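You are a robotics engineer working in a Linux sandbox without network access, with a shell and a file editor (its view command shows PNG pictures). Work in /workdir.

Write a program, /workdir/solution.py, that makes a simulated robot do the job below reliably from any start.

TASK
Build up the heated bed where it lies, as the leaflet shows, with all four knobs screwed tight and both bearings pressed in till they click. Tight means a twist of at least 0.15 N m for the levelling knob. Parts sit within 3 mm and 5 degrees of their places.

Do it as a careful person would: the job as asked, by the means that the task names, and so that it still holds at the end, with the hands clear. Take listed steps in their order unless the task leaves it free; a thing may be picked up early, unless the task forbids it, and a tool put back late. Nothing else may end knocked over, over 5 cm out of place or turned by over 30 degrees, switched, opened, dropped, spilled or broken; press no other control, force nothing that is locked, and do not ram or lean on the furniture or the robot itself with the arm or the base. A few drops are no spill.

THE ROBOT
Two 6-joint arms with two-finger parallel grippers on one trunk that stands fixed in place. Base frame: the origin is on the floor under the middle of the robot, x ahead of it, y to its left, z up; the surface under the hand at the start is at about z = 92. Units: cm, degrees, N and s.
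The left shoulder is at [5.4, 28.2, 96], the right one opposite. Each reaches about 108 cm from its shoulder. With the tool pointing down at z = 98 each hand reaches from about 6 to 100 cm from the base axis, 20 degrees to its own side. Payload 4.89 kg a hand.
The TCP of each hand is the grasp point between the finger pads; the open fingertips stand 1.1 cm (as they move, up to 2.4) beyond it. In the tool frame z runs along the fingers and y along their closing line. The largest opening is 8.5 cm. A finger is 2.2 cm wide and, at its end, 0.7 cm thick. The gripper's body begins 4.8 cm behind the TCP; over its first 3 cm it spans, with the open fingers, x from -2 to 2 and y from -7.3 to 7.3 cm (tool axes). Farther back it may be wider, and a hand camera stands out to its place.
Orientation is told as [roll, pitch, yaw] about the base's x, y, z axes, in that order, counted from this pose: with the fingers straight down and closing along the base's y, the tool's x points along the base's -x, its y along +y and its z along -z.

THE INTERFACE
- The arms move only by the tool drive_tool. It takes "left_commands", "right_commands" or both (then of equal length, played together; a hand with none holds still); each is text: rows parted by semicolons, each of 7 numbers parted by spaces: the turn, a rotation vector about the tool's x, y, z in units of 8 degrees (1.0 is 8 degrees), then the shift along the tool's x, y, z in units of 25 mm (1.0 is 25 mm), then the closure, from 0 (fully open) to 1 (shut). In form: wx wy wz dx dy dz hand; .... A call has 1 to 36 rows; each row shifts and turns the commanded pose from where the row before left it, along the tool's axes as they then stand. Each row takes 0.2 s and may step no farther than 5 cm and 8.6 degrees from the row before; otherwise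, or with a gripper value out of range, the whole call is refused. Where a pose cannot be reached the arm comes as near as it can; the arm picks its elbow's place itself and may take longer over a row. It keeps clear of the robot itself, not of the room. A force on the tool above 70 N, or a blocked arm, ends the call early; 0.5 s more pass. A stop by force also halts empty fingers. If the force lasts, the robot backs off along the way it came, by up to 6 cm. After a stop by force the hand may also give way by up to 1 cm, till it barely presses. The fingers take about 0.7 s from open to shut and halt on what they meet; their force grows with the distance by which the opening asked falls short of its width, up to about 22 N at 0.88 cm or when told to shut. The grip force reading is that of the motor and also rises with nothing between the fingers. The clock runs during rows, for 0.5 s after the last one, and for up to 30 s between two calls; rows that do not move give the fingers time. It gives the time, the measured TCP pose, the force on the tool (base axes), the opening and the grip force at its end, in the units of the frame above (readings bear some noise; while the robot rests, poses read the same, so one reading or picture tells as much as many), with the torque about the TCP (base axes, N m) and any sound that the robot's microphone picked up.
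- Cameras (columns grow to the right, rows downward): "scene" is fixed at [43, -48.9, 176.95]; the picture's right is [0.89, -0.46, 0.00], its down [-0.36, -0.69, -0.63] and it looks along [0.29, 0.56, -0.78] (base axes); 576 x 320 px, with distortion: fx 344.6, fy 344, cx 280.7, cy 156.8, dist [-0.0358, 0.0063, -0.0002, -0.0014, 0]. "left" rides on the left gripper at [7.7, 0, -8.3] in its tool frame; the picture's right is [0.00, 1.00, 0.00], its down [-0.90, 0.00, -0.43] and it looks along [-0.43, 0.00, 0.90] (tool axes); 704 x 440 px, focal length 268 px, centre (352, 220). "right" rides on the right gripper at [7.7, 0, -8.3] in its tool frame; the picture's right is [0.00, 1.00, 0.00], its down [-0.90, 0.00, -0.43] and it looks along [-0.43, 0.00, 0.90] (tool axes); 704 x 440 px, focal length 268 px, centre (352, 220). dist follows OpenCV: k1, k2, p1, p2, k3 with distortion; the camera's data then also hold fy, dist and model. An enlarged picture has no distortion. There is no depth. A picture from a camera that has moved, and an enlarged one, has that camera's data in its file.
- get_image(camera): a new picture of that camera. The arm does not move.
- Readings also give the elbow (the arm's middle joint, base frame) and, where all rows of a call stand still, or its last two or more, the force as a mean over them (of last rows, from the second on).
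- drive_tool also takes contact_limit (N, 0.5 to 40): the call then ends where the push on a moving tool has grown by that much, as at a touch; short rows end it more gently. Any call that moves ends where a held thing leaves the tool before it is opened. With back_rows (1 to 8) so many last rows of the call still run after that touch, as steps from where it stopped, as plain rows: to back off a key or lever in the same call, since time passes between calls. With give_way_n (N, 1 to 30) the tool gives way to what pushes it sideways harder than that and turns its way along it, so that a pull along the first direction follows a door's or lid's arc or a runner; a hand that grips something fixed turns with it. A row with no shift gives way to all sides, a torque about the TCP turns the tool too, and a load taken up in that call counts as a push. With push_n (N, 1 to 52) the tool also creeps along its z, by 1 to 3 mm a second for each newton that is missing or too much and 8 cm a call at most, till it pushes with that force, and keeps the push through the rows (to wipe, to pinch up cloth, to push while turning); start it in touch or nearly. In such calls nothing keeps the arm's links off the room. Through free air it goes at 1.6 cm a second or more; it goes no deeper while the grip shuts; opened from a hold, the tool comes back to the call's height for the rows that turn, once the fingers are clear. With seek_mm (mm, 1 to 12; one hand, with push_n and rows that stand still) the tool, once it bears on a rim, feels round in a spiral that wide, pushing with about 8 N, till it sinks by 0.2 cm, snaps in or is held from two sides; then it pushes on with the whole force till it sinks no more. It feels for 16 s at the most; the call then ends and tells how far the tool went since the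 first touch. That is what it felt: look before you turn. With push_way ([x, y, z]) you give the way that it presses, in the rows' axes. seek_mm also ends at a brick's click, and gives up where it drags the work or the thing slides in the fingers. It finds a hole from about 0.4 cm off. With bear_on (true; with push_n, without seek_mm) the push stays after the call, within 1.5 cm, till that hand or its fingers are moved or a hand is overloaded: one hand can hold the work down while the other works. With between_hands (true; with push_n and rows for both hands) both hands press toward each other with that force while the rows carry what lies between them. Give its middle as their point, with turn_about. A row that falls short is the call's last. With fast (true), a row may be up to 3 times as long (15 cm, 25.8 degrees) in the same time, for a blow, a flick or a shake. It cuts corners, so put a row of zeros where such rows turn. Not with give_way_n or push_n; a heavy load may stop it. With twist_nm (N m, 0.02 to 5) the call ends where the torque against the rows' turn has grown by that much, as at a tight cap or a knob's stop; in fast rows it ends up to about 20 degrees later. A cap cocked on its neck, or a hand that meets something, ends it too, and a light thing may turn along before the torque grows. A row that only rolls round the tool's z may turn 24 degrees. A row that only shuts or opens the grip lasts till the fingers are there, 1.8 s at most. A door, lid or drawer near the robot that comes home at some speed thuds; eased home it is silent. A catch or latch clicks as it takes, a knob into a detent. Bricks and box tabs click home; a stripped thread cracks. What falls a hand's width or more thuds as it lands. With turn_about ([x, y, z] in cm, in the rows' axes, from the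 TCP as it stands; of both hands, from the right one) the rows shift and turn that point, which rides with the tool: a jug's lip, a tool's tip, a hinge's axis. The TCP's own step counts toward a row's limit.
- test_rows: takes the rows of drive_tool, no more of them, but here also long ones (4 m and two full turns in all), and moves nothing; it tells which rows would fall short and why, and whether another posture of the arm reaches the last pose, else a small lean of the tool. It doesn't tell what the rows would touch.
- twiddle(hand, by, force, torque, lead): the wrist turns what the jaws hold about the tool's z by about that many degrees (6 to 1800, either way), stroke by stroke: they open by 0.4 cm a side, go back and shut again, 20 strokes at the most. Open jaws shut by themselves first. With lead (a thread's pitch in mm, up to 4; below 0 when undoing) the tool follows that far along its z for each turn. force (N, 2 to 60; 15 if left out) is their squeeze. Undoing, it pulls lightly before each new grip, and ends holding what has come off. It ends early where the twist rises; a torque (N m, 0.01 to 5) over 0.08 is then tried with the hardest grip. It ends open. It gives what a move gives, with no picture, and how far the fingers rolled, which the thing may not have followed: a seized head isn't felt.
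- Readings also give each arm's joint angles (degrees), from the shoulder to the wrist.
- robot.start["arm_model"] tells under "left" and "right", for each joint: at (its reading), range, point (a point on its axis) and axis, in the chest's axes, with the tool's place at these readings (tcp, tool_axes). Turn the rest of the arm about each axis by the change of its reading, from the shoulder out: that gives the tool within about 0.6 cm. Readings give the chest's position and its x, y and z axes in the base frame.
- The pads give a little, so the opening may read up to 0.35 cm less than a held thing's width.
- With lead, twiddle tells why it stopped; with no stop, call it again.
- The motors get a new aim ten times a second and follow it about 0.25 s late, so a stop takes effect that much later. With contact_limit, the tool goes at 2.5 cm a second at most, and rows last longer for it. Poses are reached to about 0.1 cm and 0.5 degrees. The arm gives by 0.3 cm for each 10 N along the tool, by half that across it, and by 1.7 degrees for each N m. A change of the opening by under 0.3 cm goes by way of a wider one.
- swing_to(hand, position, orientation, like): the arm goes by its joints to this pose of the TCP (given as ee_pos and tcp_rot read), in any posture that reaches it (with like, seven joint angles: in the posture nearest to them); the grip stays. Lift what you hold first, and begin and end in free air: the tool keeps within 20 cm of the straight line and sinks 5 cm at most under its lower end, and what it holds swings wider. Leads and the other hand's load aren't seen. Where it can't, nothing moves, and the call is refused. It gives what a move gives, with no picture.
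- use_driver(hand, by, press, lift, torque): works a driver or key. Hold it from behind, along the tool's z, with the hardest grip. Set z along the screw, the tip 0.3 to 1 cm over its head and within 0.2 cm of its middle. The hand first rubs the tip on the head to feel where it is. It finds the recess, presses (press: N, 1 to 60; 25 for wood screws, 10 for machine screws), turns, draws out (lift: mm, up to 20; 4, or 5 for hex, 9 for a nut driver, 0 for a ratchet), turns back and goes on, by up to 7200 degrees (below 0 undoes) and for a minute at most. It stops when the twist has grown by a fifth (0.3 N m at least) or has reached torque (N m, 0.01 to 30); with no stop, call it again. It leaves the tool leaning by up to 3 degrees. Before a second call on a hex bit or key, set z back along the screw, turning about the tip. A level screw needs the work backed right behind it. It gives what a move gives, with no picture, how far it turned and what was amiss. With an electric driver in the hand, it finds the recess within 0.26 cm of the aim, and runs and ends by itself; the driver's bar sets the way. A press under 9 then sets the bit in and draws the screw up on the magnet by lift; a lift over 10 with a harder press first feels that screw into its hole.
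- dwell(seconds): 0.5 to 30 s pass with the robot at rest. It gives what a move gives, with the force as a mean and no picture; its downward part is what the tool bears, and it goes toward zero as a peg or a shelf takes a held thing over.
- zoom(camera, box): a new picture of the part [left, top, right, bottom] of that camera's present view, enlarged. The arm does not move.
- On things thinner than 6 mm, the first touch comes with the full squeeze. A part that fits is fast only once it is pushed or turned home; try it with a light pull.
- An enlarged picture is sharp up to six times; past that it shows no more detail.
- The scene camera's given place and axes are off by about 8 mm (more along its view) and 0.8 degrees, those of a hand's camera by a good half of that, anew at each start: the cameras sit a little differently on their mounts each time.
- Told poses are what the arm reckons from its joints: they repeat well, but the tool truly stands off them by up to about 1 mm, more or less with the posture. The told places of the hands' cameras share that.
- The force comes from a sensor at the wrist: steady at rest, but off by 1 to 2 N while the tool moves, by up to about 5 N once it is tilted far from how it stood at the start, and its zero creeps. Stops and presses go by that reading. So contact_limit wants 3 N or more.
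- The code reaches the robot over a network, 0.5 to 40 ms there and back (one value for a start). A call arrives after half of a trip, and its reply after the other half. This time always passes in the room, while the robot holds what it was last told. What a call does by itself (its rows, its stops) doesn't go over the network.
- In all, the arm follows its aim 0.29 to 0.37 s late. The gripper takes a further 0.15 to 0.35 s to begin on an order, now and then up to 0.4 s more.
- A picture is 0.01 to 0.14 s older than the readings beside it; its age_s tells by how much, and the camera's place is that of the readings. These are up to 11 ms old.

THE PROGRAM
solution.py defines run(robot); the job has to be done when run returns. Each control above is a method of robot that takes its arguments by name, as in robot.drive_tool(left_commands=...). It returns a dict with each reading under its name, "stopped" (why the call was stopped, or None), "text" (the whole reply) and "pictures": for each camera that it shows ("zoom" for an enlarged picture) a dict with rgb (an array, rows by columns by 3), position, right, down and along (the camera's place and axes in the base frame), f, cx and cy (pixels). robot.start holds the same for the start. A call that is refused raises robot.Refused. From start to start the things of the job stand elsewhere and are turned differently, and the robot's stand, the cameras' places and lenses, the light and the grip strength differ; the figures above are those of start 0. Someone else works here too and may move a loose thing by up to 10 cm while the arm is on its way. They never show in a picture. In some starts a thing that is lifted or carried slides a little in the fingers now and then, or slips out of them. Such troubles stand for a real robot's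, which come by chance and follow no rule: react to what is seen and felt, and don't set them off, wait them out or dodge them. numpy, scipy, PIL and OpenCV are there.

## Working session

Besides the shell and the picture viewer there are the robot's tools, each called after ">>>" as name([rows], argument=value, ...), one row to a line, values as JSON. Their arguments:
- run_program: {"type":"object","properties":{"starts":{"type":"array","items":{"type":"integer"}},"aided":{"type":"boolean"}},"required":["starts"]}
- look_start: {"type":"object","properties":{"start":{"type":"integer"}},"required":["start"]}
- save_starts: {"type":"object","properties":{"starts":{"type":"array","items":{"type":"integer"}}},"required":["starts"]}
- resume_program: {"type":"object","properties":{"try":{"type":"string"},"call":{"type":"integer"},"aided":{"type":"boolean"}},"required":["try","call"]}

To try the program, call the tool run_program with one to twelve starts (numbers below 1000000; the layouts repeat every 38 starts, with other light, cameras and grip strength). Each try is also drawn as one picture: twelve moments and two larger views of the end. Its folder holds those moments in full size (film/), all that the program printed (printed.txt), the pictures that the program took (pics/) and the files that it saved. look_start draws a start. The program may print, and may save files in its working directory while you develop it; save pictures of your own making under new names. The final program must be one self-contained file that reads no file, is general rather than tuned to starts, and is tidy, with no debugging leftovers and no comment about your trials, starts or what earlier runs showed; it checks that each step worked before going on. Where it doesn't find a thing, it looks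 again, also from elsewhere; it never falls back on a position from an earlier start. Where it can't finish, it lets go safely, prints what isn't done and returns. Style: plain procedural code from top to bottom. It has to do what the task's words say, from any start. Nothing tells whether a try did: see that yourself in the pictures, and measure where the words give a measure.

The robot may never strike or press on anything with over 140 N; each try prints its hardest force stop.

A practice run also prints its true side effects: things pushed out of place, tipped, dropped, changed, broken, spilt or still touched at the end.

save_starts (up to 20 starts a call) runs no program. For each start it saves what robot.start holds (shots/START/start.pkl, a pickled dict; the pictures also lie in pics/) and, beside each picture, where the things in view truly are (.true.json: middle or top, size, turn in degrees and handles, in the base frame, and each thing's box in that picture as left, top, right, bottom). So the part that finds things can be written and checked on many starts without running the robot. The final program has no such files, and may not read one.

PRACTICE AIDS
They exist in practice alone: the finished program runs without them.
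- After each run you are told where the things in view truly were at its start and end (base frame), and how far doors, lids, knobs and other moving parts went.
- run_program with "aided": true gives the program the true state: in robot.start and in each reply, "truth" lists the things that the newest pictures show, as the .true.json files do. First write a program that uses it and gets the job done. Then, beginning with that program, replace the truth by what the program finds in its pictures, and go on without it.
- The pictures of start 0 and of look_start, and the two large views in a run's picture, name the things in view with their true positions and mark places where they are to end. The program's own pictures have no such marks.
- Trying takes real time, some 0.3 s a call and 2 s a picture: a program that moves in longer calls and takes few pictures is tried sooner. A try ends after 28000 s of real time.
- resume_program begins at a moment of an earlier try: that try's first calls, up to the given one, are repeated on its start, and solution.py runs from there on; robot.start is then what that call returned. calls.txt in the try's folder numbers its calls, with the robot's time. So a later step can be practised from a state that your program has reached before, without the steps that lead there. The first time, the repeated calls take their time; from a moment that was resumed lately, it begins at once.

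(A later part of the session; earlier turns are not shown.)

```bash
cd /workdir; cat dev/p5_act.py
```

```text
# ---------------------------------------------------------------- moving the working hand

def parking_pose(hand):
    return np.array([42, 40 * SIDE[hand], TABLE_Z + 28]), TOOL_DOWN


def use(hand):
    """Makes this the working hand, once the other one is out of the way."""
    if now.hand not in (None, hand):
        travel(parking_pose(now.hand), 8.5)
    now.hand = hand


def lift_needed(poses, width, room):
    """For each pose, by how much it must rise for the hand and its load to have this room."""
    if now.bed is None:
        return np.zeros(len(poses))
    heights = height_map(without=now.held, widen=2.2)
    body = gripper(round(width, 1))
    if now.held:
        body = np.vstack([body, placed(inverse(now.grip), now.held.part.points)])
    return np.array([max(0, room - over(heights, placed(pose, body))) for pose in poses])


def still_held():
    """Checks the fingers' opening; a thing that has left them is forgotten, to be sought again."""
    if now.held and abs(opening(now.hand) - now.width) > 0.45:
        thing, now.held = now.held, None
        now.things.remove(thing)
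        raise Trouble(f"the {thing.part.name} is not in the fingers")


def go(poses, width=None, **options):
    """Drives through free air, where any stop means trouble."""
    why = drive(now.hand, poses, width, **options)
    if why:
        hold_still(now.hand, 3)
    still_held()
    if why:
        raise Trouble(why)


def travel(goal, width=None):
    """To the goal, over whatever stands in the way."""
    hand = now.hand
    now.aim[hand] = tool_pose(hand)
    poses = [now.aim[hand]] + path(hand, goal)
    lifts = maximum_filter1d(lift_needed(poses, max(opening(hand), width or 0), 1.0), 3)
    go([within_reach(hand, shifted(pose, lift * UP), 0.3) for pose, lift in zip(poses, lifts)] + [goal] * 3, width)


def settle(goal):
    """To a nearby goal, correcting by the arm's readings."""
    for _ in range(3):
        now.aim[now.hand] = tool_pose(now.hand)
        go([goal] * 2)
        if np.linalg.norm(tool_pose(now.hand)[0] - goal[0]) < 0.04:
            break


def line(start, by, step):
    count = max(1, int(np.ceil(np.linalg.norm(by) / step)))
    return [shifted(start, by * k / count) for k in range(1, count + 1)]


def lower(by, limit, step=0.25):
    """Feels its way along this shift; returns why it stopped, or None."""
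    why = drive(now.hand, line(now.aim[now.hand], by, step), contact_limit=limit)
    still_held()
    return why


def rise(by, way=UP):
    poses = line(now.aim[now.hand], by * way, 1.0)
    go([within_reach(now.hand, pose, 0.3) for pose in poses] + [within_reach(now.hand, poses[-1], 0.3)])


def grip_to(width):
    hold_still(now.hand, 1, width)


def push(poses, force, **options):
    """Runs through the poses while pushing straight down."""
    down = [float(v) for v in -now.aim[now.hand][1][2]]
    drive(now.hand, poses, push_n=force, push_way=down, **options)
    still_held()


# ---------------------------------------------------------------- looking

def look(point=None, size=None):
    """A picture by the working hand: all that it sees, or so many cm around a point."""
    hand = now.hand
    if point is None:
        return as_picture(now.robot.get_image(camera=hand)["pictures"][hand], hand)
    whole = Record(**vars(now.whole[hand]))
    whole.told = compose(tool_pose(hand), now.eye[hand])
    full = np.array(whole.rgb.shape[1::-1])
    half = full / 2 * np.clip(size * pixels_per_cm(whole, point) / full[1], 1 / 6, 1)
    middle = np.clip(project(whole, point), half, full - half)
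    corners = [int(v) for v in np.r_[middle - half, middle + half]]
    return as_picture(now.robot.zoom(camera=hand, box=corners)["pictures"]["zoom"], hand)


def look_at(part, pose, spare=3.0):
    return look(placed(pose, part.middle), np.ptp(part.points, axis=0).max() + spare)


def view(point, swing, tilt, distance, off=0):
    """Brings the camera this far from the point, which it then sees off degrees from its middle."""
    hand = now.hand
    eye = now.eye[hand]
    R = tool_axes(heading(point - now.arm[hand].base) + swing, tilt)
    pose = within_reach(hand, (point - R @ (eye[0] + distance * turn(LEFT, -off) @ eye[1][:, 2]), R), 1)
    travel(within_reach(hand, shifted(pose, lift_needed([pose], 8.5, 2.0)[0] * UP), 1), 8.5)


def lookout(hand, ahead, aside):
    """A whole picture from high up, at this offset from the bed."""
    use(hand)
    at = now.bed[0] * (1, 1, 0) + (ahead, aside * SIDE[hand], TABLE_Z + 30)
    travel(within_reach(hand, (at, tool_axes(0, 15)), 1), 8.5)
    return look()


def locate_bed():
    """Seeks the red bed from one place after another, and tells its corners apart by the terminals."""
    for x, y, hand in itertools.product((58, 72, 44), (10, 32), HANDS):
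        use(hand)
        travel((np.array([x, y * SIDE[hand], TABLE_Z + 30]), tool_axes(0, 15)), 8.5)
        bed = find_bed(look())
        if bed is None:
            continue
        picture = look(bed[0], 24)
        bed = fit([picture], BED, bed, (2, 2, 0.01, 0.01, 0.01, 10), reaches=(1.5, 1, 0.5, 0.3, 0.2, 0.1))
        note("bed", bed[0], agreement([picture], BED, bed))  #dbg
        if agreement([picture], BED, bed) > 0.3:
            tops = np.array([[terminal.mean(axis=0) + (0, dy, 0.2) for terminal in TERMINALS] for dy in (-0.25, 0.25)])
            poses = [spun(bed, bed[0], yaw) for yaw in (0, 90, 180, 270)]
            whiteness = [sample(picture.rgb, project(picture, placed(pose, tops)))[..., 1].mean() for pose in poses]
            note("  terminals", np.array(whiteness))  #dbg
            now.bed = poses[int(np.argmax(whiteness))]
            return
    raise Trouble("the heated bed was not found")


def calibrate():
    """Learns how each hand's camera sits from views of the bed, and how wide the leaflet stands."""
    views = {}
    for hand in HANDS:
        whole = lookout(hand, -18, 8)
        views[hand] = [look(now.bed[0], 22)]
        for swing, tilt, distance, off in ((-70, 0, 22, 0), (0, -10, 23, 10), (70, 0, 22, 0), (0, 25, 22, -3)):
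            view(now.bed[0], swing, tilt, distance, off)
            views[hand].append(look(now.bed[0], 22))
        views[hand].append(whole)
    off = np.mean([fit_mount(views[hand][:-1], now.bed, 5)[0][2] for hand in HANDS]) - now.bed[0][2]
    level = shifted(now.bed, (off - np.clip(off, -0.2, 0.2)) * UP)
    for hand in HANDS:
        now.bed = fit_mount(views[hand][:-1], level, 0.001)
        note("calib", hand, now.bed[0], off, now.mount[hand][0], agreement(views[hand][:-1], BED, now.bed))  #dbg
        if agreement(views[hand][:-1], BED, now.bed) < 0.4:
            raise Trouble("the bed's edges were not seen clearly")
        now.leaflet[hand] = leaflet_edge(views[hand][-1])
    note("leaflet", now.leaflet)  #dbg


def middle_of(thing):
    return placed(thing.pose, thing.part.middle)


def missing(part):
    return part.count - sum(thing.part is part and thing.score > SURE for thing in now.things)


def identify(spot, parts):
    """Takes an enlarged picture of the spot and notes which of these parts lies there, if any."""
    picture = look(spot, 18 if PLATE in parts else 11)
    found = [(*find_pose([picture], part, spot), part) for part in parts]
    pose, score, part = max(found, key=lambda entry: entry[1])
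    record("identify", [picture], part, pose, score)  #dbg
    new = Record(part=part, pose=pose, score=score, fitted=False, moves=0)
    rivals = [thing for thing in now.things if (thing.part is part or not (thing.part.colour or part.colour))
              and np.linalg.norm((middle_of(thing) - middle_of(new))[:2]) < 2]
    if score > LIKELY and all(thing.score < score for thing in rivals):
        now.things = [thing for thing in now.things if thing not in rivals] + [new]


def survey(wanted):
    """Finds the loose parts anew. It goes on to further lookouts while the wanted one is not seen."""
    now.things = [thing for thing in now.things if thing.fitted]
    hands = sorted(HANDS, key=lambda hand: hand != now.hand)
    for offsets in (((-18, 8), (-18, 32)), ((-6, 20), (-4, 44), (-32, 28), (-30, -4))):
        for hand, (ahead, aside) in itertools.product(hands, offsets):
            if all(missing(part) <= 0 for part in PARTS):
                break
            picture = lookout(hand, ahead, aside)
            for parts in ((PLATE,), (KNOB,), (LONG_SPACER,), (SHORT_SPACER,), (BRACKET, BEARING)):
                for spot in spots(picture, parts[0]):
                    sought = [part for part in parts if missing(part) > 0]
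                    known = any(np.linalg.norm((middle_of(thing) - spot)[:2]) < 2.5 and thing.score > SURE
                                and thing.part in parts for thing in now.things)
                    if sought and not known:
                        identify(spot, sought)
        if any(thing.part is wanted and thing.score > SURE and not thing.fitted for thing in now.things):
            break
        hands.reverse()
    note("survey", [(t.part.name[:5], middle_of(t)[:2].round().tolist(), round(t.score, 2)) for t in now.things if not t.fitted])  #dbg


def at_rest(part, pose):
    """The pose made exact where the part plainly stands or lies flat, on the board or the table."""
    middle, R = placed(pose, part.middle), pose[1]
    highest = np.argmax(abs(R[2]))
    tip = lean_vector(R[:, highest] * np.sign(R[2, highest]))
    if np.linalg.norm(tip) > (2.5 if part is PLATE else 7):
        return pose
    R = turn(tip, -1) @ R
    pose = middle - R @ part.middle, R
    for ground in now.bed[0][2] - np.array([BED_THICK, BED_THICK + BOARD_THICK]):
        gap = ground - placed(pose, part.points)[:, 2].min()
        if -0.14 < gap < 0.25:
            return shifted(pose, gap * UP)
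    return pose


def examine(thing):
    """Measures how the thing lies, from two sides; one that isn't there is forgotten."""
    part, middle = thing.part, middle_of(thing)
    use(min(HANDS, key=lambda hand: np.linalg.norm(middle - now.arm[hand].base) - 6 * (hand == now.hand)))
    pictures = []
    for swing in (-35, 35, 0):
        view(middle, swing, 10 if swing else -15, 23)
        pictures.append(look(middle, 18 if part is PLATE else 13))
        if len(pictures) > 1:
            pose, score = find_pose(pictures, part, middle)
            record("examine", pictures, part, pose, score)  #dbg
            if score > SURE or score < LIKELY - 0.15:
                break
    if score < LIKELY + (0 if part.colour else 0.1):
        now.things.remove(thing)
        raise Trouble(f"the {part.name} is not where it was")
    thing.pose, thing.score = at_rest(part, pose), 1


def see_bed():
    """The bed has some play between its stops: finds where it is now, as the working arm sees it."""
    picture = look(tool_pose(now.hand)[0] * (0.5, 0.5, 0) + now.bed[0] * (0.5, 0.5, 1), 26)
    bed = fit([picture], BED, now.bed, (0.15, 0.15, 0.001, 0.001, 0.001, 0.7), reaches=(0.4, 0.3, 0.2, 0.12, 0.1))
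    record("bed", [picture], BED, bed, agreement([picture], BED, bed), now.bed)  #dbg
    if agreement([picture], BED, bed) > 0.15:
        change = compose(bed, inverse(now.bed))
        for thing in now.things:
            if thing.fitted:
                thing.pose = compose(change, thing.pose)
        now.bed = bed


def see_held():
    """Finds how the held thing sits in the fingers by now."""
    part, tool = now.held.part, tool_pose(now.hand)
    guess = compose(tool, inverse(now.grip))
    picture = look_at(part, guess, 2.0)
    options = dict(give=(0.2, 0.03, 0.1, 0.3, 2, 0.5), axes=tool[1], reaches=(0.2, 0.15, 0.1, 0.1, 0.08))
    pose, score = best_fit([picture], part, [guess], **options)
    record("held", [picture], part, pose, score, guess)  #dbg
    options["give"] = (0.4, 0.03, 0.4, 0.3, 10, 0.5)
    slid, better = best_fit([picture], part, nudged(guess, tool[1].T[::2]), **options)
    record("slid", [picture], part, slid, better, guess)  #dbg
    if better > score + 0.08:
        pose, score = slid, better
    if score < LIKELY - 0.1:
        raise Trouble(f"the {part.name} has shifted in the fingers")
    now.grip = compose(inverse(pose), tool)


def misfit(part, pose, seat):
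    """How far the part is from its seat, in cm, with 5 degrees counting as 0.3 cm."""
    pose = compose(inverse(seat), plainest(part, pose))
    yaw = heading(pose[1][:, 0])
    yaw = yaw if part is BRACKET else wrap(2 * yaw) / 2 if part in (PLATE, BEARING) else 0
    return max(np.linalg.norm(pose[0]), 0.06 * lean(pose), 0.06 * abs(yaw))


def see_seated(part, seat):
    """The pose of a part that should be at or over its seat, and its agreement with a picture."""
    picture = look_at(part, seat)
    guesses = [shifted(seat, height * UP) for height in (0, 0.4, 0.8)]
    pose, score = best_fit([picture], part, guesses, give=(0.05, 0.05, 0.5, 1.5, 1.5, 2), reaches=(0.2, 0.15, 0.1, 0.1))
    record("seated", [picture], part, pose, score, seat)  #dbg
    return pose, score


# ---------------------------------------------------------------- handling parts

def take(thing, plan):
    """Makes sure that the thing is still there, grips it and lifts it a little."""
    part = thing.part
    use(plan.hand)
    pick = compose(thing.pose, plan.grip)
    way_up = unit(UP - pick[1][2, 1] * pick[1][:, 1])
    travel(within_reach(plan.hand, shifted(pick, 4.5 * way_up)), plan.width + WIDE_OPEN)
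    picture = look_at(part, thing.pose, 4.0)
    yaw_give = 0.01 if part is KNOB or part in SPACERS else 2
    pose = fit([picture], part, thing.pose, (0.2, 0.2, 0.01, 0.01, 0.01, yaw_give), reaches=(0.2, 0.2, 0.15, 0.1, 0.1))
    record("over", [picture], part, pose, agreement([picture], part, pose), thing.pose)  #dbg
    if agreement([picture], part, pose) < LIKELY - 0.1 or np.linalg.norm(pose[0] - thing.pose[0]) > 0.5:
        raise Trouble(f"the {part.name} has moved")
    pick = compose(pose, plan.grip)
    settle(shifted(pick, 2 * way_up))
    lower(-2 * way_up, 6, 0.4)
    if (tool_pose(plan.hand)[0] - pick[0]) @ way_up > 0.3:
        raise Trouble(f"the fingers met something over the {part.name}")
    grip_to(0)
    tool = tool_pose(plan.hand)
    now.held, now.width = thing, plan.width
    centred = shifted(pose, pick[1][:, 1] * (pick[1][:, 1] @ (tool[0] - pick[0])))
    now.grip = compose(inverse(centred), (tool[0], pick[1]))
    note("   took", part.name, plan.hand, "w", opening(plan.hand), "off", (tool[0] - pick[0]) @ pick[1])  #dbg
    still_held()
    if DEBUG_HELD: grip = now.grip; see_held(); now.grip = grip  #dbg
    rise(3, way_up)


def release():
    grip_to(now.width + JUST_OPEN)
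    now.held = None


def set_down(pose):
    """Puts the held thing on the table at this pose, and lets go."""
    thing = now.held
    travel(shifted(compose(pose, now.grip), 2.2 * UP))
    lower(-1.2 * UP, 5, 0.4) or lower(-1.5 * UP, 3.5, 0.15)
    thing.pose = plainest(thing.part, compose(tool_pose(now.hand), inverse(now.grip)))
    thing.moves += 1
    note("   set down", thing.pose[0] - pose[0], now.reading[now.hand + "_wrist_force"])  #dbg
    release()
    rise(4)


def height_over(seat):
    """How far the held thing still is over its seat."""
    return compose(tool_pose(now.hand), inverse(now.grip))[0][2] - seat[0][2]


def slide_on(seat):
    """Lowers the held thing over its stud or studs, feeling for the hole if it catches. True once it is down."""
    part = now.held.part
    lower(-(height_over(seat) + 0.15) * UP, 4)
    note("   lowered", height_over(seat), now.reading[now.hand + "_wrist_force"])  #dbg
    on_tip = now.bed[0][2] + STUD_HEIGHT - seat[0][2]
    if height_over(seat) > max(on_tip - 0.6, 0.15):
        before = tool_pose(now.hand)[0]  #dbg
        push([now.aim[now.hand]] * 5, 6, seek_mm=4)
        note("   sought", height_over(seat), tool_pose(now.hand)[0] - before, now.reading["text"][:160])  #dbg
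        if 0.15 < height_over(seat) < on_tip - 0.15:
            lower(-(height_over(seat) + 0.15) * UP, 5)
    if part is BRACKET and 0.2 < height_over(seat) < 1:
        push([spun(now.aim[now.hand], seat[0], yaw) for yaw in 4 * np.sin(np.linspace(0, 2 * np.pi, 24))], 4)
        note("   wiggled", height_over(seat))  #dbg
    return height_over(seat) < (0.2 if part is KNOB else 0.3)


def press_in(seat):
    """Presses the held bearing into its clips. True once it has clicked."""
    now.sounds = ""
    lower(-(height_over(seat) + 0.3) * UP, 10, 0.15)
    note("   pressed", height_over(seat), now.sounds, now.reading[now.hand + "_wrist_force"])  #dbg
    if not now.sounds and height_over(seat) < 1.0:
        # Let go of for a moment, it rolls to the middle between its clips.
        drive(now.hand, [shifted(now.aim[now.hand], 0.2 * UP)])
        grip_to(now.width + 0.5)
        grip_to(0)
        lower(-1.2 * UP, 20, 0.15)
        note("   pressed again", height_over(seat), now.sounds, now.reading[now.hand + "_wrist_force"])  #dbg
    return "snap" in now.sounds


def arc(start, axis, degrees, step):
    count = max(1, int(np.ceil(abs(degrees) / step)))
    return [spun(start, axis, degrees * k / count) for k in range(1, count + 1)]


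def put_on(plan):
    """Brings the held thing to its seat, lets go and checks by eye that it sits there."""
    thing, part = now.held, now.held.part
    on_bed = compose(inverse(now.bed), plan.pose)
    height = hover_height(part, plan.pose)
    for _ in range(3):
        travel(shifted(compose(compose(now.bed, on_bed), now.grip), height * UP))
        see_held()
        see_bed()
        seat = compose(now.bed, on_bed)
        settle(shifted(compose(seat, now.grip), (height - 0.4) * UP))
        if press_in(seat) if part is BEARING else slide_on(seat):
            break
        rise(height - height_over(seat))
    else:
        raise Trouble(f"the {part.name} did not go home")
    if part is KNOB:
        foot = compose(tool_pose(now.hand), inverse(now.grip))[0]
        push(arc(now.aim[now.hand], foot, -FIRST_TURN, 6), 4)
    thing.pose = seat
    release()
    rise(4.5)
    pose, score = see_seated(part, seat)
    if part is not BEARING and (score < LIKELY - 0.15 or misfit(part, pose, seat) > 0.3):
        raise Trouble(f"the {part.name} does not look seated")


def let_go():
    """Frees the working hand after a trouble; what it holds goes on the table."""
    try:
        rise(4)
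        if now.held:
            heights = height_map(without=now.held)
            for _, pose, height in set_down_targets(now.held, free_spot(now.held), now.grip):
                if strain(now.hand, compose(pose, now.grip), height, (now.width + JUST_OPEN,), heights, 0) < np.inf:
                    return set_down(pose)
    except Trouble as trouble:
        note("   let_go:", trouble)  #dbg
    if now.held:
        drive(now.hand, line(now.aim[now.hand], -12 * UP, 0.4), contact_limit=4)
        now.things.remove(now.held)
        release()
        drive(now.hand, line(now.aim[now.hand], 5 * UP, 1))


# ---------------------------------------------------------------- screwing

THREAD_LENGTH, PITCH = 0.5, 0.08
TIGHT = 0.27  # N m, well over the 0.15 asked for


def twist(axis):
    """The torque on the tool about the vertical through this point, in N m."""
    lever = (tool_pose(now.hand)[0] - axis) / 100
    return now.reading[now.hand + "_wrist_torque"][2] + np.cross(lever, now.reading[now.hand + "_wrist_force"])[2]


def swing_back(plan, foot, yaw):
    """Opens the fingers round the knob and turns them from this yaw back to the start of a stroke."""
    grip_to(KNOB_OPEN)
    now.aim[now.hand] = tool_pose(now.hand)
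    poses = arc(knob_grip(foot, yaw, plan.tilt), foot, plan.first - yaw, 24)
    go(poses + poses[-1:], most_turn=25.5, fast=True)
    settle(poses[-1])


def tighten(plan, foot):
    """Turns the knob on in small steps with the full grip; returns by how much, and whether it is tight."""
    zero, turned = twist(foot), 0
    grip_to(0)
    while turned + 5 <= min(plan.first - plan.last, 90):
        go(arc(now.aim[now.hand], foot, -5, 5) * 2)
        turned += 5
        note("      twist", turned, twist(foot) - zero)  #dbg
        if twist(foot) - zero > TIGHT:
            return turned, True
    return turned, False


def screw_down(knob, seat):
    """Turns the knob, stroke by stroke, till it is tight on the plate."""
    on_bed = compose(inverse(now.bed), seat)
    plan = plan_strokes(knob, seat)
    note("   strokes", vars(plan))  #dbg
    use(plan.hand)
    yaw = (plan.first + plan.last) / 2
    travel(within_reach(plan.hand, shifted(knob_grip(seat[0], yaw, plan.tilt), 4.5 * UP)), KNOB_OPEN)
    see_bed()
    seat = compose(now.bed, on_bed)
    left = np.clip(see_seated(KNOB, seat)[0][0][2] - seat[0][2], 0, THREAD_LENGTH)
    settle(within_reach(plan.hand, shifted(knob_grip(seat[0], yaw, plan.tilt), (left + 1.5) * UP), 0.3))
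    if lower(knob_grip(seat[0] + left * UP, yaw, plan.tilt)[0] - tool_pose(plan.hand)[0], 6, 0.4):
        raise Trouble("the fingers met something over the knob")
    span, turned, stiff, tight = plan.first - plan.last, 0, False, False
    while not tight:
        if turned > 360 * (THREAD_LENGTH / PITCH + 2):
            raise Trouble("the knob turns without getting tight")
        height = left - turned / 360 * PITCH
        foot = seat[0] + max(height, 0) * UP
        swing_back(plan, foot, yaw)
        if stiff:
            by, tight = tighten(plan, foot)
            stiff = False
        else:
            grip_to(KNOB_HOLD)
            if opening(plan.hand) < KNOB_HOLD + 0.1:
                raise Trouble("there is no knob between the fingers")
            start = now.aim[plan.hand]
            step = (16 if plan.tilt else 23) / (1 if height > 0.12 else 1.5)
            if turned == 0:
                push(arc(start, foot, -min(span, 96), 8), 4)
            else:
                stiff = bool(drive(plan.hand, arc(start, foot, -span, step), most_turn=24, twist_nm=0.12,
                                   **({"fast": True} if plan.tilt else {})))
            by = (heading(start[1][:, 1]) - heading(tool_pose(plan.hand)[1][:, 1]) + 10) % 360 - 10
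            note("      stroke", round(by), round(turned + by), twist(foot), now.reading[now.hand + "_wrist_force"], opening(plan.hand))  #dbg
        yaw, turned = plan.first - by, turned + max(by, 10)
    grip_to(KNOB_OPEN)
    rise(4.5)
    pose, score = see_seated(KNOB, seat)
    if score > LIKELY and pose[0][2] - seat[0][2] > 0.3:
        raise Trouble("the knob is stiff but not down on the plate")
```

```bash
cd /workdir; cat dev/p6_main.py dev/dbg.py dev/held.py dev/build.py dev/env.py dev/t_plan.py dev/lay.py dev/data.py dev/mont.py
```

```text
# ---------------------------------------------------------------- the job

# The leaflet's steps: each part with its seats, in the bed's frame.
STEPS = (
    (BRACKET, [STUDS[0]]),
    (SHORT_SPACER, [STUDS[0] + 0.4 * UP]),
    (LONG_SPACER, STUDS[1:]),
    (PLATE, [1.8 * UP]),
    (KNOB, [stud + 2.1 * UP for stud in STUDS]),
    (BEARING, [2.1 * UP + SEAT_X * way for way in (AHEAD, -AHEAD)]),
)


def with_retries(tries, action, *arguments):
    """Runs the action till it gets through; after each trouble the hand lets go and rises."""
    for left in reversed(range(tries)):
        try:
            return action(*arguments)
        except Trouble as trouble:
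            note("TROUBLE", trouble)  #dbg
            let_go()
            if not left:
                raise


def loose_thing(part):
    """The loose part of this kind to fit next: the leftmost of those seen best."""
    for again in (False, True):
        things = [thing for thing in now.things if thing.part is part and not thing.fitted]
        if any(thing.score > SURE for thing in things) or (again and things):
            return max(things, key=lambda thing: (min(thing.score, SURE), thing.pose[0][1]))
        if not again:
            survey(part)
    raise Trouble(f"no loose {part.name} was found")


def fit_one(part, places):
    """Gets one loose part onto one of these free places, by way of the table where it lies badly.
    Returns the thing and the index of its place."""
    start = THREAD_LENGTH * UP if part is KNOB else 0
    thing = loose_thing(part)
    for _ in range(5):
        examine(thing)
        seats = [compose(now.bed, (place + start, np.eye(3))) for place in places]
        if part is not BEARING and min(misfit(part, thing.pose, seat) for seat in seats) < 0.3:
            break
        plan = plan_to_seat(thing, seats) if lean(thing.pose) < 8 else None
        aside = plan_to_table(thing) if plan is None or (plan.cost > 7 and not thing.moves) else None
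        if not (plan or aside):
            raise Trouble(f"no hand can take the {part.name} as it lies")
        note("plan", part.name, "aside" if aside else "direct", (aside or plan).hand, (aside or plan).cost, "tilt", *[tilt_of(compose(p, (aside or plan).grip)[1]) for p in (thing.pose, (aside or plan).pose)])  #dbg
        take(thing, aside or plan)
        if not aside:
            put_on(plan)
            break
        set_down(aside.pose)
    else:
        raise Trouble(f"the {part.name} would not lie well")
    return thing, int(np.argmin([np.linalg.norm(seat[0] - thing.pose[0]) for seat in seats]))


def begin(robot):
    now.robot, now.reading, now.sounds = robot, robot.start, ""
    now.hand, now.held, now.bed, now.things = None, None, None, []
    now.arm, now.aim, now.closure, now.mount, now.eye, now.whole, now.leaflet = {}, {}, {}, {}, {}, {}, {}
    for hand in HANDS:
        now.arm[hand], now.aim[hand], now.closure[hand] = read_arm(robot.start, hand), tool_pose(hand), 0.0
        now.mount[hand], now.leaflet[hand] = ORIGIN, 28 * SIDE[hand]
        now.whole[hand] = as_picture(robot.start["pictures"][hand], hand)
        now.eye[hand] = compose(inverse(tool_pose(hand)), now.whole[hand].told)


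def run(robot):
    begin(robot)
    undone = [part.name for part, places in STEPS for _ in places]
    try:
        use("right")
        with_retries(2, locate_bed)
        with_retries(2, calibrate)
        for part, places in STEPS:
            places = list(places)
            while places:
                thing, index = with_retries(8, fit_one, part, places)
                thing.pose, thing.fitted = compose(now.bed, (places.pop(index), np.eye(3))), True
                if part is KNOB:
                    with_retries(3, screw_down, thing, thing.pose)
                undone.remove(part.name)
                note("DONE", part.name); checkpoint()  #dbg
    except (Trouble, robot.Refused) as reason:
        print(f"Stopped: {reason}. Not fitted: {', '.join(undone)}.")
    try:
        if now.held:
            let_go()
        travel(parking_pose(now.hand), 8.5)
    except (Trouble, robot.Refused) as reason:
        print(f"The hand did not get back to its place: {reason}")
    if not undone:
        print("The bed is built up: four knobs tight, both bearings clicked in.")


import pickle, time, traceback
np.set_printoptions(precision=2, suppress=True, linewidth=200)
DEBUG_HELD = False
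LOG, SHOTS, T0, CALLS = [], [], time.time(), [0]
def note(*a):
    text = f"{now.reading['t']:6.0f} c{CALLS[0]} " + " ".join(f"{v:.2f}" if isinstance(v, (float, np.floating)) else str(v) for v in a)
    open("log.txt", "a").write(text + "\n")
    if "TROUBLE" in text: print(text[:150])
def tilt_of(R): return round(np.degrees(np.arctan2(-R[2, 0], -R[2, 2])))
_as_picture = as_picture
def as_picture(shot, hand):
    p = _as_picture(shot, hand); p.shot = {k: v for k, v in shot.items() if k != "rgb"}; p.call = CALLS[0]; p.truth = LAST.get("truth"); return p
LAST = {}
def record(tag, pictures, part, pose, score, ref=None):
    mid = placed(pose, part.middle); tool = tool_pose(now.hand); extra = []
    T = [t for t in pictures[-1].truth or [] if t["name"] == part.name]
    if T and part is not BED:
        t = min(T, key=lambda t: np.linalg.norm(mid - t["centre"])); extra += ["true", mid - t["centre"], t["tilt"]]
    if ref is not None:
        A = tool[1] if tag in ("held", "slid") else np.eye(3)
        extra += ["d", (mid - placed(ref, part.middle)) @ A, turn_vector(pose[1] @ ref[1].T) @ A]
    else: extra += ["at", mid, "lean", lean(pose)]
    LOG.append(dict(tag=tag, pics=[(p.call, p.hand, p.shot) for p in pictures], mount=dict(now.mount), part=part.name, pose=pose, score=score, ref=ref, tool=tool, width=opening(now.hand)))
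    note("  ", tag, part.name[:8], float(score), *extra)
def checkpoint():
    pickle.dump(LOG, open("log.pkl", "wb"))
    pickle.dump(dict(call=CALLS[0], bed=now.bed, mount=now.mount, leaflet=now.leaflet, hand=now.hand, closure=now.closure,
        things=[dict(vars(t), part=t.part.name) for t in now.things]), open(f"state{CALLS[0]}.pkl", "wb"))
class Spy:
    def __init__(self, robot): self._r = robot; self.start = robot.start; self.Refused = robot.Refused
    def __getattr__(self, name):
        def call(**k):
            CALLS[0] += 1; r = getattr(self._r, name)(**k); LAST["truth"] = r.get("truth")
            if r.get("heard"): note("   HEARD", r["heard"])
            return r
        return call
_run = run
def run(robot):
    try: _run(Spy(robot))
    except Exception: note("CRASH", traceback.format_exc()); raise
    finally: checkpoint(); print("sim", round(now.reading["t"]), "real", round(time.time() - T0), "calls", CALLS[0])
DEBUG_HELD = True
import glob,sys
s=''.join(open(f).read() for f in sorted(glob.glob('/workdir/dev/p[0-9]_*.py')))
if 'final' in sys.argv:
    s=''.join(l for l in s.splitlines(True) if not l.rstrip().endswith('#dbg'))
else:
    s+=open('/workdir/dev/dbg.py').read()
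    for f in sys.argv[1:]: s+=open(f).read()
compile(s,'solution.py','exec'); open('/workdir/solution.py','w').write(s); print(len(s.splitlines()),'lines')
import sys,glob,time
sys.path.insert(0,'/workdir/dev')
from data import *
for f in sorted(glob.glob('/workdir/dev/p[0-9]_*.py')):
    exec(compile(open(f).read(),f,'exec'))
np.set_printoptions(precision=3,suppress=True,linewidth=170)
def pic_of(l):
    s=dict(l['pic']); 
    if 'rgb' not in s: s['rgb']=rgb(l)
    p=as_picture(s,l['hand']); p.raw=s['rgb']; return p
def reset(): now.mount={h:(np.zeros(3),np.eye(3)) for h in HANDS}
def draw(p,part,pose,im=None,col=(255,0,255)):
    im=(p.raw if im is None else im).copy()
    for a in outline(p,part,pose,4)[1]: cv2.circle(im,(int(a[0]*16),int(a[1]*16)),12,col,-1,cv2.LINE_AA,4)
    return im
RUNS=(3,4,5,9,12,15,23,30)
exec(open('dev/env.py').read())
from lay import layout
import pickle
def note(*a): pass
K={p.name:p for p in PARTS}
def thing_of(t,B):
    part=K[t['name']]; c=np.array(t['centre']); tilt=t['tilt']; R=turn(UP,t['yaw']+90); loc=c-B
    out=np.array([np.sign(loc[0]),0,0]) if abs(abs(loc[0])-14.5)<abs(abs(loc[1])-35) else np.array([0,np.sign(loc[1]),0])
    if part is BEARING: R=np.eye(3)
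    elif tilt==90 and part is BRACKET: R=turn(UP,90)@turn(AHEAD,-90)
    elif tilt: R=turn(np.cross(UP,out),tilt)@R
    pose=plainest(part,(c-R@part.middle,R))
    if tilt in(0,90) or part is BEARING:
        low=placed(pose,part.points)[:,2].min(); pose=shifted(pose,UP*(min((92,92.2,92.9),key=lambda z:abs(z-low))-low))
    return Record(part=part,pose=pose,score=1,fitted=False)
def seats_of(part):
    z={BRACKET:0,SHORT_SPACER:.4,LONG_SPACER:0,PLATE:1.8,KNOB:2.1,BEARING:2.1}[part]
    P={BRACKET:STUDS[:1],SHORT_SPACER:STUDS[:1],LONG_SPACER:STUDS[1:],PLATE:[0*UP],KNOB:STUDS,BEARING:[SEAT_X*AHEAD,-SEAT_X*AHEAD]}[part]
    return [compose(now.bed,(p+z*UP,np.eye(3))) for p in P]
def tl(R): return round(np.degrees(np.arctan2(-R[2,0],-R[2,2])))
def desc(t,p):
    a=compose(t.pose,p.grip); b=compose(p.pose,p.grip)
    return f"{p.hand[0].upper()}{tl(a[1])}"+(f">{tl(b[1])}/{lean(plainest(t.part,p.pose)):.0f}" if lean(t.pose)>3 else '')+f"({p.cost:.1f})"
if __name__=='__main__':
 for i in ([int(a) for a in sys.argv[1:]] or range(38)):
    s=pickle.load(open(f'shots/{i}/start.pkl','rb')); now.arm={h:read_arm(s,h) for h in HANDS}
    B,T=layout(i); now.bed=(B,np.eye(3)); now.leaflet={'left':21,'right':-21 if i!=12 else -26}; now.things=[thing_of(t,B) for t in T]; out=[]; t0=time.time(); worst=0
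    for part in PARTS:
        seats=seats_of(part); o=part.name[:2]+':'
        for t in sorted([t for t in now.things if t.part is part],key=lambda t:-t.pose[0][1]):
            for k in range(3):
                t1=time.time()
                p=plan_to_seat(t,seats) if lean(t.pose)<8 else None
                if p and (p.cost<7 or k): worst=max(worst,time.time()-t1); break
                q=plan_to_table(t); worst=max(worst,time.time()-t1)
                if not q: break
                o+='~'+desc(t,q); R=plainest(part,q.pose)[1]; t.pose=(q.pose[0]*[1,1,0]+92*UP,turn(UP,heading(R[:,0])))
            if not p: o+='FAIL '; seat=seats.pop(); t.pose=seat; continue
            o+=desc(t,p); j=np.argmin([np.linalg.norm(s[0]-p.pose[0]) for s in seats]); t.pose=seats.pop(j)
            if part is KNOB: q=plan_strokes(t,t.pose); o+=f"[{q.hand[0]}{q.tilt}:{q.first-q.last:.0f}]"
            o+=' '
        out.append(o)
    print(i,''.join(out),f'{time.time()-t0:.0f}/{worst:.0f}s',flush=True)
import sys; sys.path.insert(0,'/workdir')
import numpy as np
from tools_truth import truth
def layout(i):
    T=truth(i)
    be=[t['centre'] for t in T if 'bearing' in t['name']]; bed=[t['centre'] for t in T if t['name']=='heated bed']
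    if bed: B=np.array(bed[0][:2]+[93.2])
    elif len(be)==2: B=np.array([min(b[0] for b in be)+2.1,be[0][1]-31,93.2])
    else: B=None
    return B,[t for t in T if 'bed' not in t['name']]
if __name__=='__main__':
    for i in range(38):
        B,T=layout(i)
        if B is None: print(i,'no bed'); continue
        far=[(t['name'][:6],round(t['centre'][0]-B[0]),round(t['centre'][1]-B[1])) for t in T if t['centre'][0]-B[0]>12.5 or t['centre'][0]-B[0]<-24 or abs(t['centre'][1]-B[1])>44]
        C=np.array([t['centre'][:2] for t in T if 'plate' not in t['name']]); d=np.linalg.norm(C[:,None]-C,axis=2)+np.eye(len(C))*99
        print(i,B[:2],len(T),round(d.min(),1),far)
import pickle,glob,re,cv2,numpy as np
def load(run):
    D=pickle.load(open(f'runs/{run}/log.pkl','rb'))
    fs=sorted([f for f in glob.glob(f'runs/{run}/pics/*.png') if not f.split('/')[-1].startswith('000_')],key=lambda f:int(f.split('/')[-1].split('_')[0]))
    assert len(fs)==len(D['log']),(len(fs),len(D['log']))
    for l,f in zip(D['log'],fs): l['file']=f
    return D
def rgb(l): return np.ascontiguousarray(cv2.imread(l['file'])[...,::-1])
def sheet(ims,out,cols,sc,labels=None,flip=True):
    w,h=int(ims[0].shape[1]*sc),int(ims[0].shape[0]*sc)
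    W=np.zeros((h*((len(ims)+cols-1)//cols),w*cols,3),np.uint8)
    for k,im in enumerate(ims):
        im=im[::-1,::-1] if flip else im
        im=cv2.resize(np.ascontiguousarray(im[...,::-1]),(w,h),interpolation=cv2.INTER_AREA)
        if labels: cv2.putText(im,str(labels[k]),(3,14),0,.45,(0,255,255),1)
        W[k//cols*h:k//cols*h+h,k%cols*w:k%cols*w+w]=im
    cv2.imwrite(out,W)
import sys
from PIL import Image
# mont.py out cols scale rot files...
out,cols,sc,rot=sys.argv[1],int(sys.argv[2]),float(sys.argv[3]),int(sys.argv[4])
ims=[Image.open(f).convert('RGB').rotate(rot,expand=True) for f in sys.argv[5:]]
w=int(max(i.width for i in ims)*sc);h=int(max(i.height for i in ims)*sc)
W=Image.new('RGB',(w*cols,h*((len(ims)+cols-1)//cols)))
for k,i in enumerate(ims): W.paste(i.resize((int(i.width*sc),int(i.height*sc)),Image.LANCZOS),((k%cols)*w,(k//cols)*h))
W.save(out)
```

>>> run_program(starts=[11,33], aided=true)

```text
start 11: the program ran to its end; ended at 1022 s after 658 calls; force stops 0; side effects: none; picture: runs/011_start11/film.png
truly, at the start (base frame, cm): cable bracket middle [57.9, -1.7, 93.7], turned -115.0 degrees; short spacer middle [80.6, 0.3, 93.6], turned -54.0 degrees; long spacer middle [60.4, -27.5, 93.8], turned -95.0 degrees; long spacer middle [50.7, -3.8, 92.9], turned 4.0 degrees; long spacer middle [59.2, 12.8, 93.8], turned 31.0 degrees; carriage plate middle [72.3, 19.0, 93.9], turned -86.0 degrees; levelling knob middle [77.5, -13.9, 93.6], turned 36.0 degrees; levelling knob middle [55.1, -30.8, 93.6], turned -4.0 degrees; levelling knob middle [76.1, -21.2, 93.6], turned -84.0 degrees; levelling knob middle [55.2, -13.1, 93.6], turned -46.0 degrees; linear bearing middle [67.2, 31.0, 93.6], turned -90.0 degrees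; linear bearing middle [74.2, 31.0, 93.6], turned -90.0 degrees; heated bed middle [69.3, 0.0, 94.5], turned -90.0 degrees; bed kit board middle [69.3, 0.0, 92.6], turned -90.0 degrees
truly, at the end (base frame, cm): cable bracket middle [76.2, 5.3, 94.0], turned -91.0 degrees; short spacer middle [75.0, 5.4, 94.3], turned -38.0 degrees; long spacer middle [74.7, -5.6, 94.1], turned -92.0 degrees; long spacer middle [64.0, 5.6, 94.1], turned 0.0 degrees; long spacer middle [63.7, -5.4, 94.1], turned 17.0 degrees; carriage plate middle [69.3, 0.0, 96.0], turned -91.0 degrees; levelling knob middle [63.7, -5.4, 96.0], turned -4.0 degrees; levelling knob middle [64.0, 5.6, 96.0], turned 55.0 degrees; levelling knob middle [75.0, 5.4, 96.0], turned -137.0 degrees; levelling knob middle [74.7, -5.6, 96.0], turned -60.0 degrees; linear bearing middle [66.2, 0.1, 96.1], turned -91.0 degrees; linear bearing middle [72.4, -0.1, 96.1], turned -91.0 degrees
   224 c165 TROUBLE the long spacer does not look seated
The bed is built up: four knobs tight, both bearings clicked in.
sim 1022 real 1856 calls 658

start 33: the program ran to its end; ended at 1033 s after 659 calls; force stops 0; side effects: none; picture: runs/011_start33/film.png
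truly, at the start (base frame, cm): cable bracket middle [55.6, 41.0, 93.7], turned -90.0 degrees; short spacer middle [50.8, -2.4, 92.7], turned 36.0 degrees; long spacer middle [69.7, -23.8, 93.8], turned 76.0 degrees; long spacer middle [52.7, -8.8, 92.9], turned -147.0 degrees; long spacer middle [81.6, -18.3, 93.8], turned 161.0 degrees; carriage plate middle [72.3, 29.0, 93.9], turned -86.0 degrees; levelling knob middle [56.2, -3.2, 93.6], turned -151.0 degrees; levelling knob middle [55.8, 14.4, 93.6], turned -71.0 degrees; levelling knob middle [58.7, -17.9, 93.6], turned -127.0 degrees; levelling knob middle [61.0, -23.8, 93.6], turned 143.0 degrees; linear bearing middle [67.2, 41.0, 93.6], turned -90.0 degrees; linear bearing middle [74.2, 41.0, 93.6], turned -90.0 degrees; heated bed middle [69.3, 10.0, 94.5], turned -90.0 degrees; bed kit board middle [69.3, 10.0, 92.6], turned -90.0 degrees
truly, at the end (base frame, cm): cable bracket middle [76.0, 15.3, 94.0], turned -91.0 degrees; short spacer middle [74.9, 15.4, 94.3], turned 69.0 degrees; long spacer middle [74.6, 4.3, 94.1], turned 100.0 degrees; long spacer middle [63.6, 4.6, 94.1], turned -169.0 degrees; long spacer middle [63.9, 15.5, 94.1], turned 177.0 degrees; carriage plate middle [69.3, 9.9, 96.0], turned -92.0 degrees; levelling knob middle [74.6, 4.3, 96.0], turned -178.0 degrees; levelling knob middle [63.9, 15.6, 96.0], turned -92.0 degrees; levelling knob middle [74.9, 15.3, 96.0], turned -176.0 degrees; levelling knob middle [63.6, 4.6, 96.0], turned -173.0 degrees; linear bearing middle [72.4, 9.8, 96.1], turned -91.0 degrees; linear bearing middle [66.2, 10.0, 96.1], turned -91.0 degrees
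   178 c127 TROUBLE the long spacer did not go home
The bed is built up: four knobs tight, both bearings clicked in.
sim 1033 real 1861 calls 659
```

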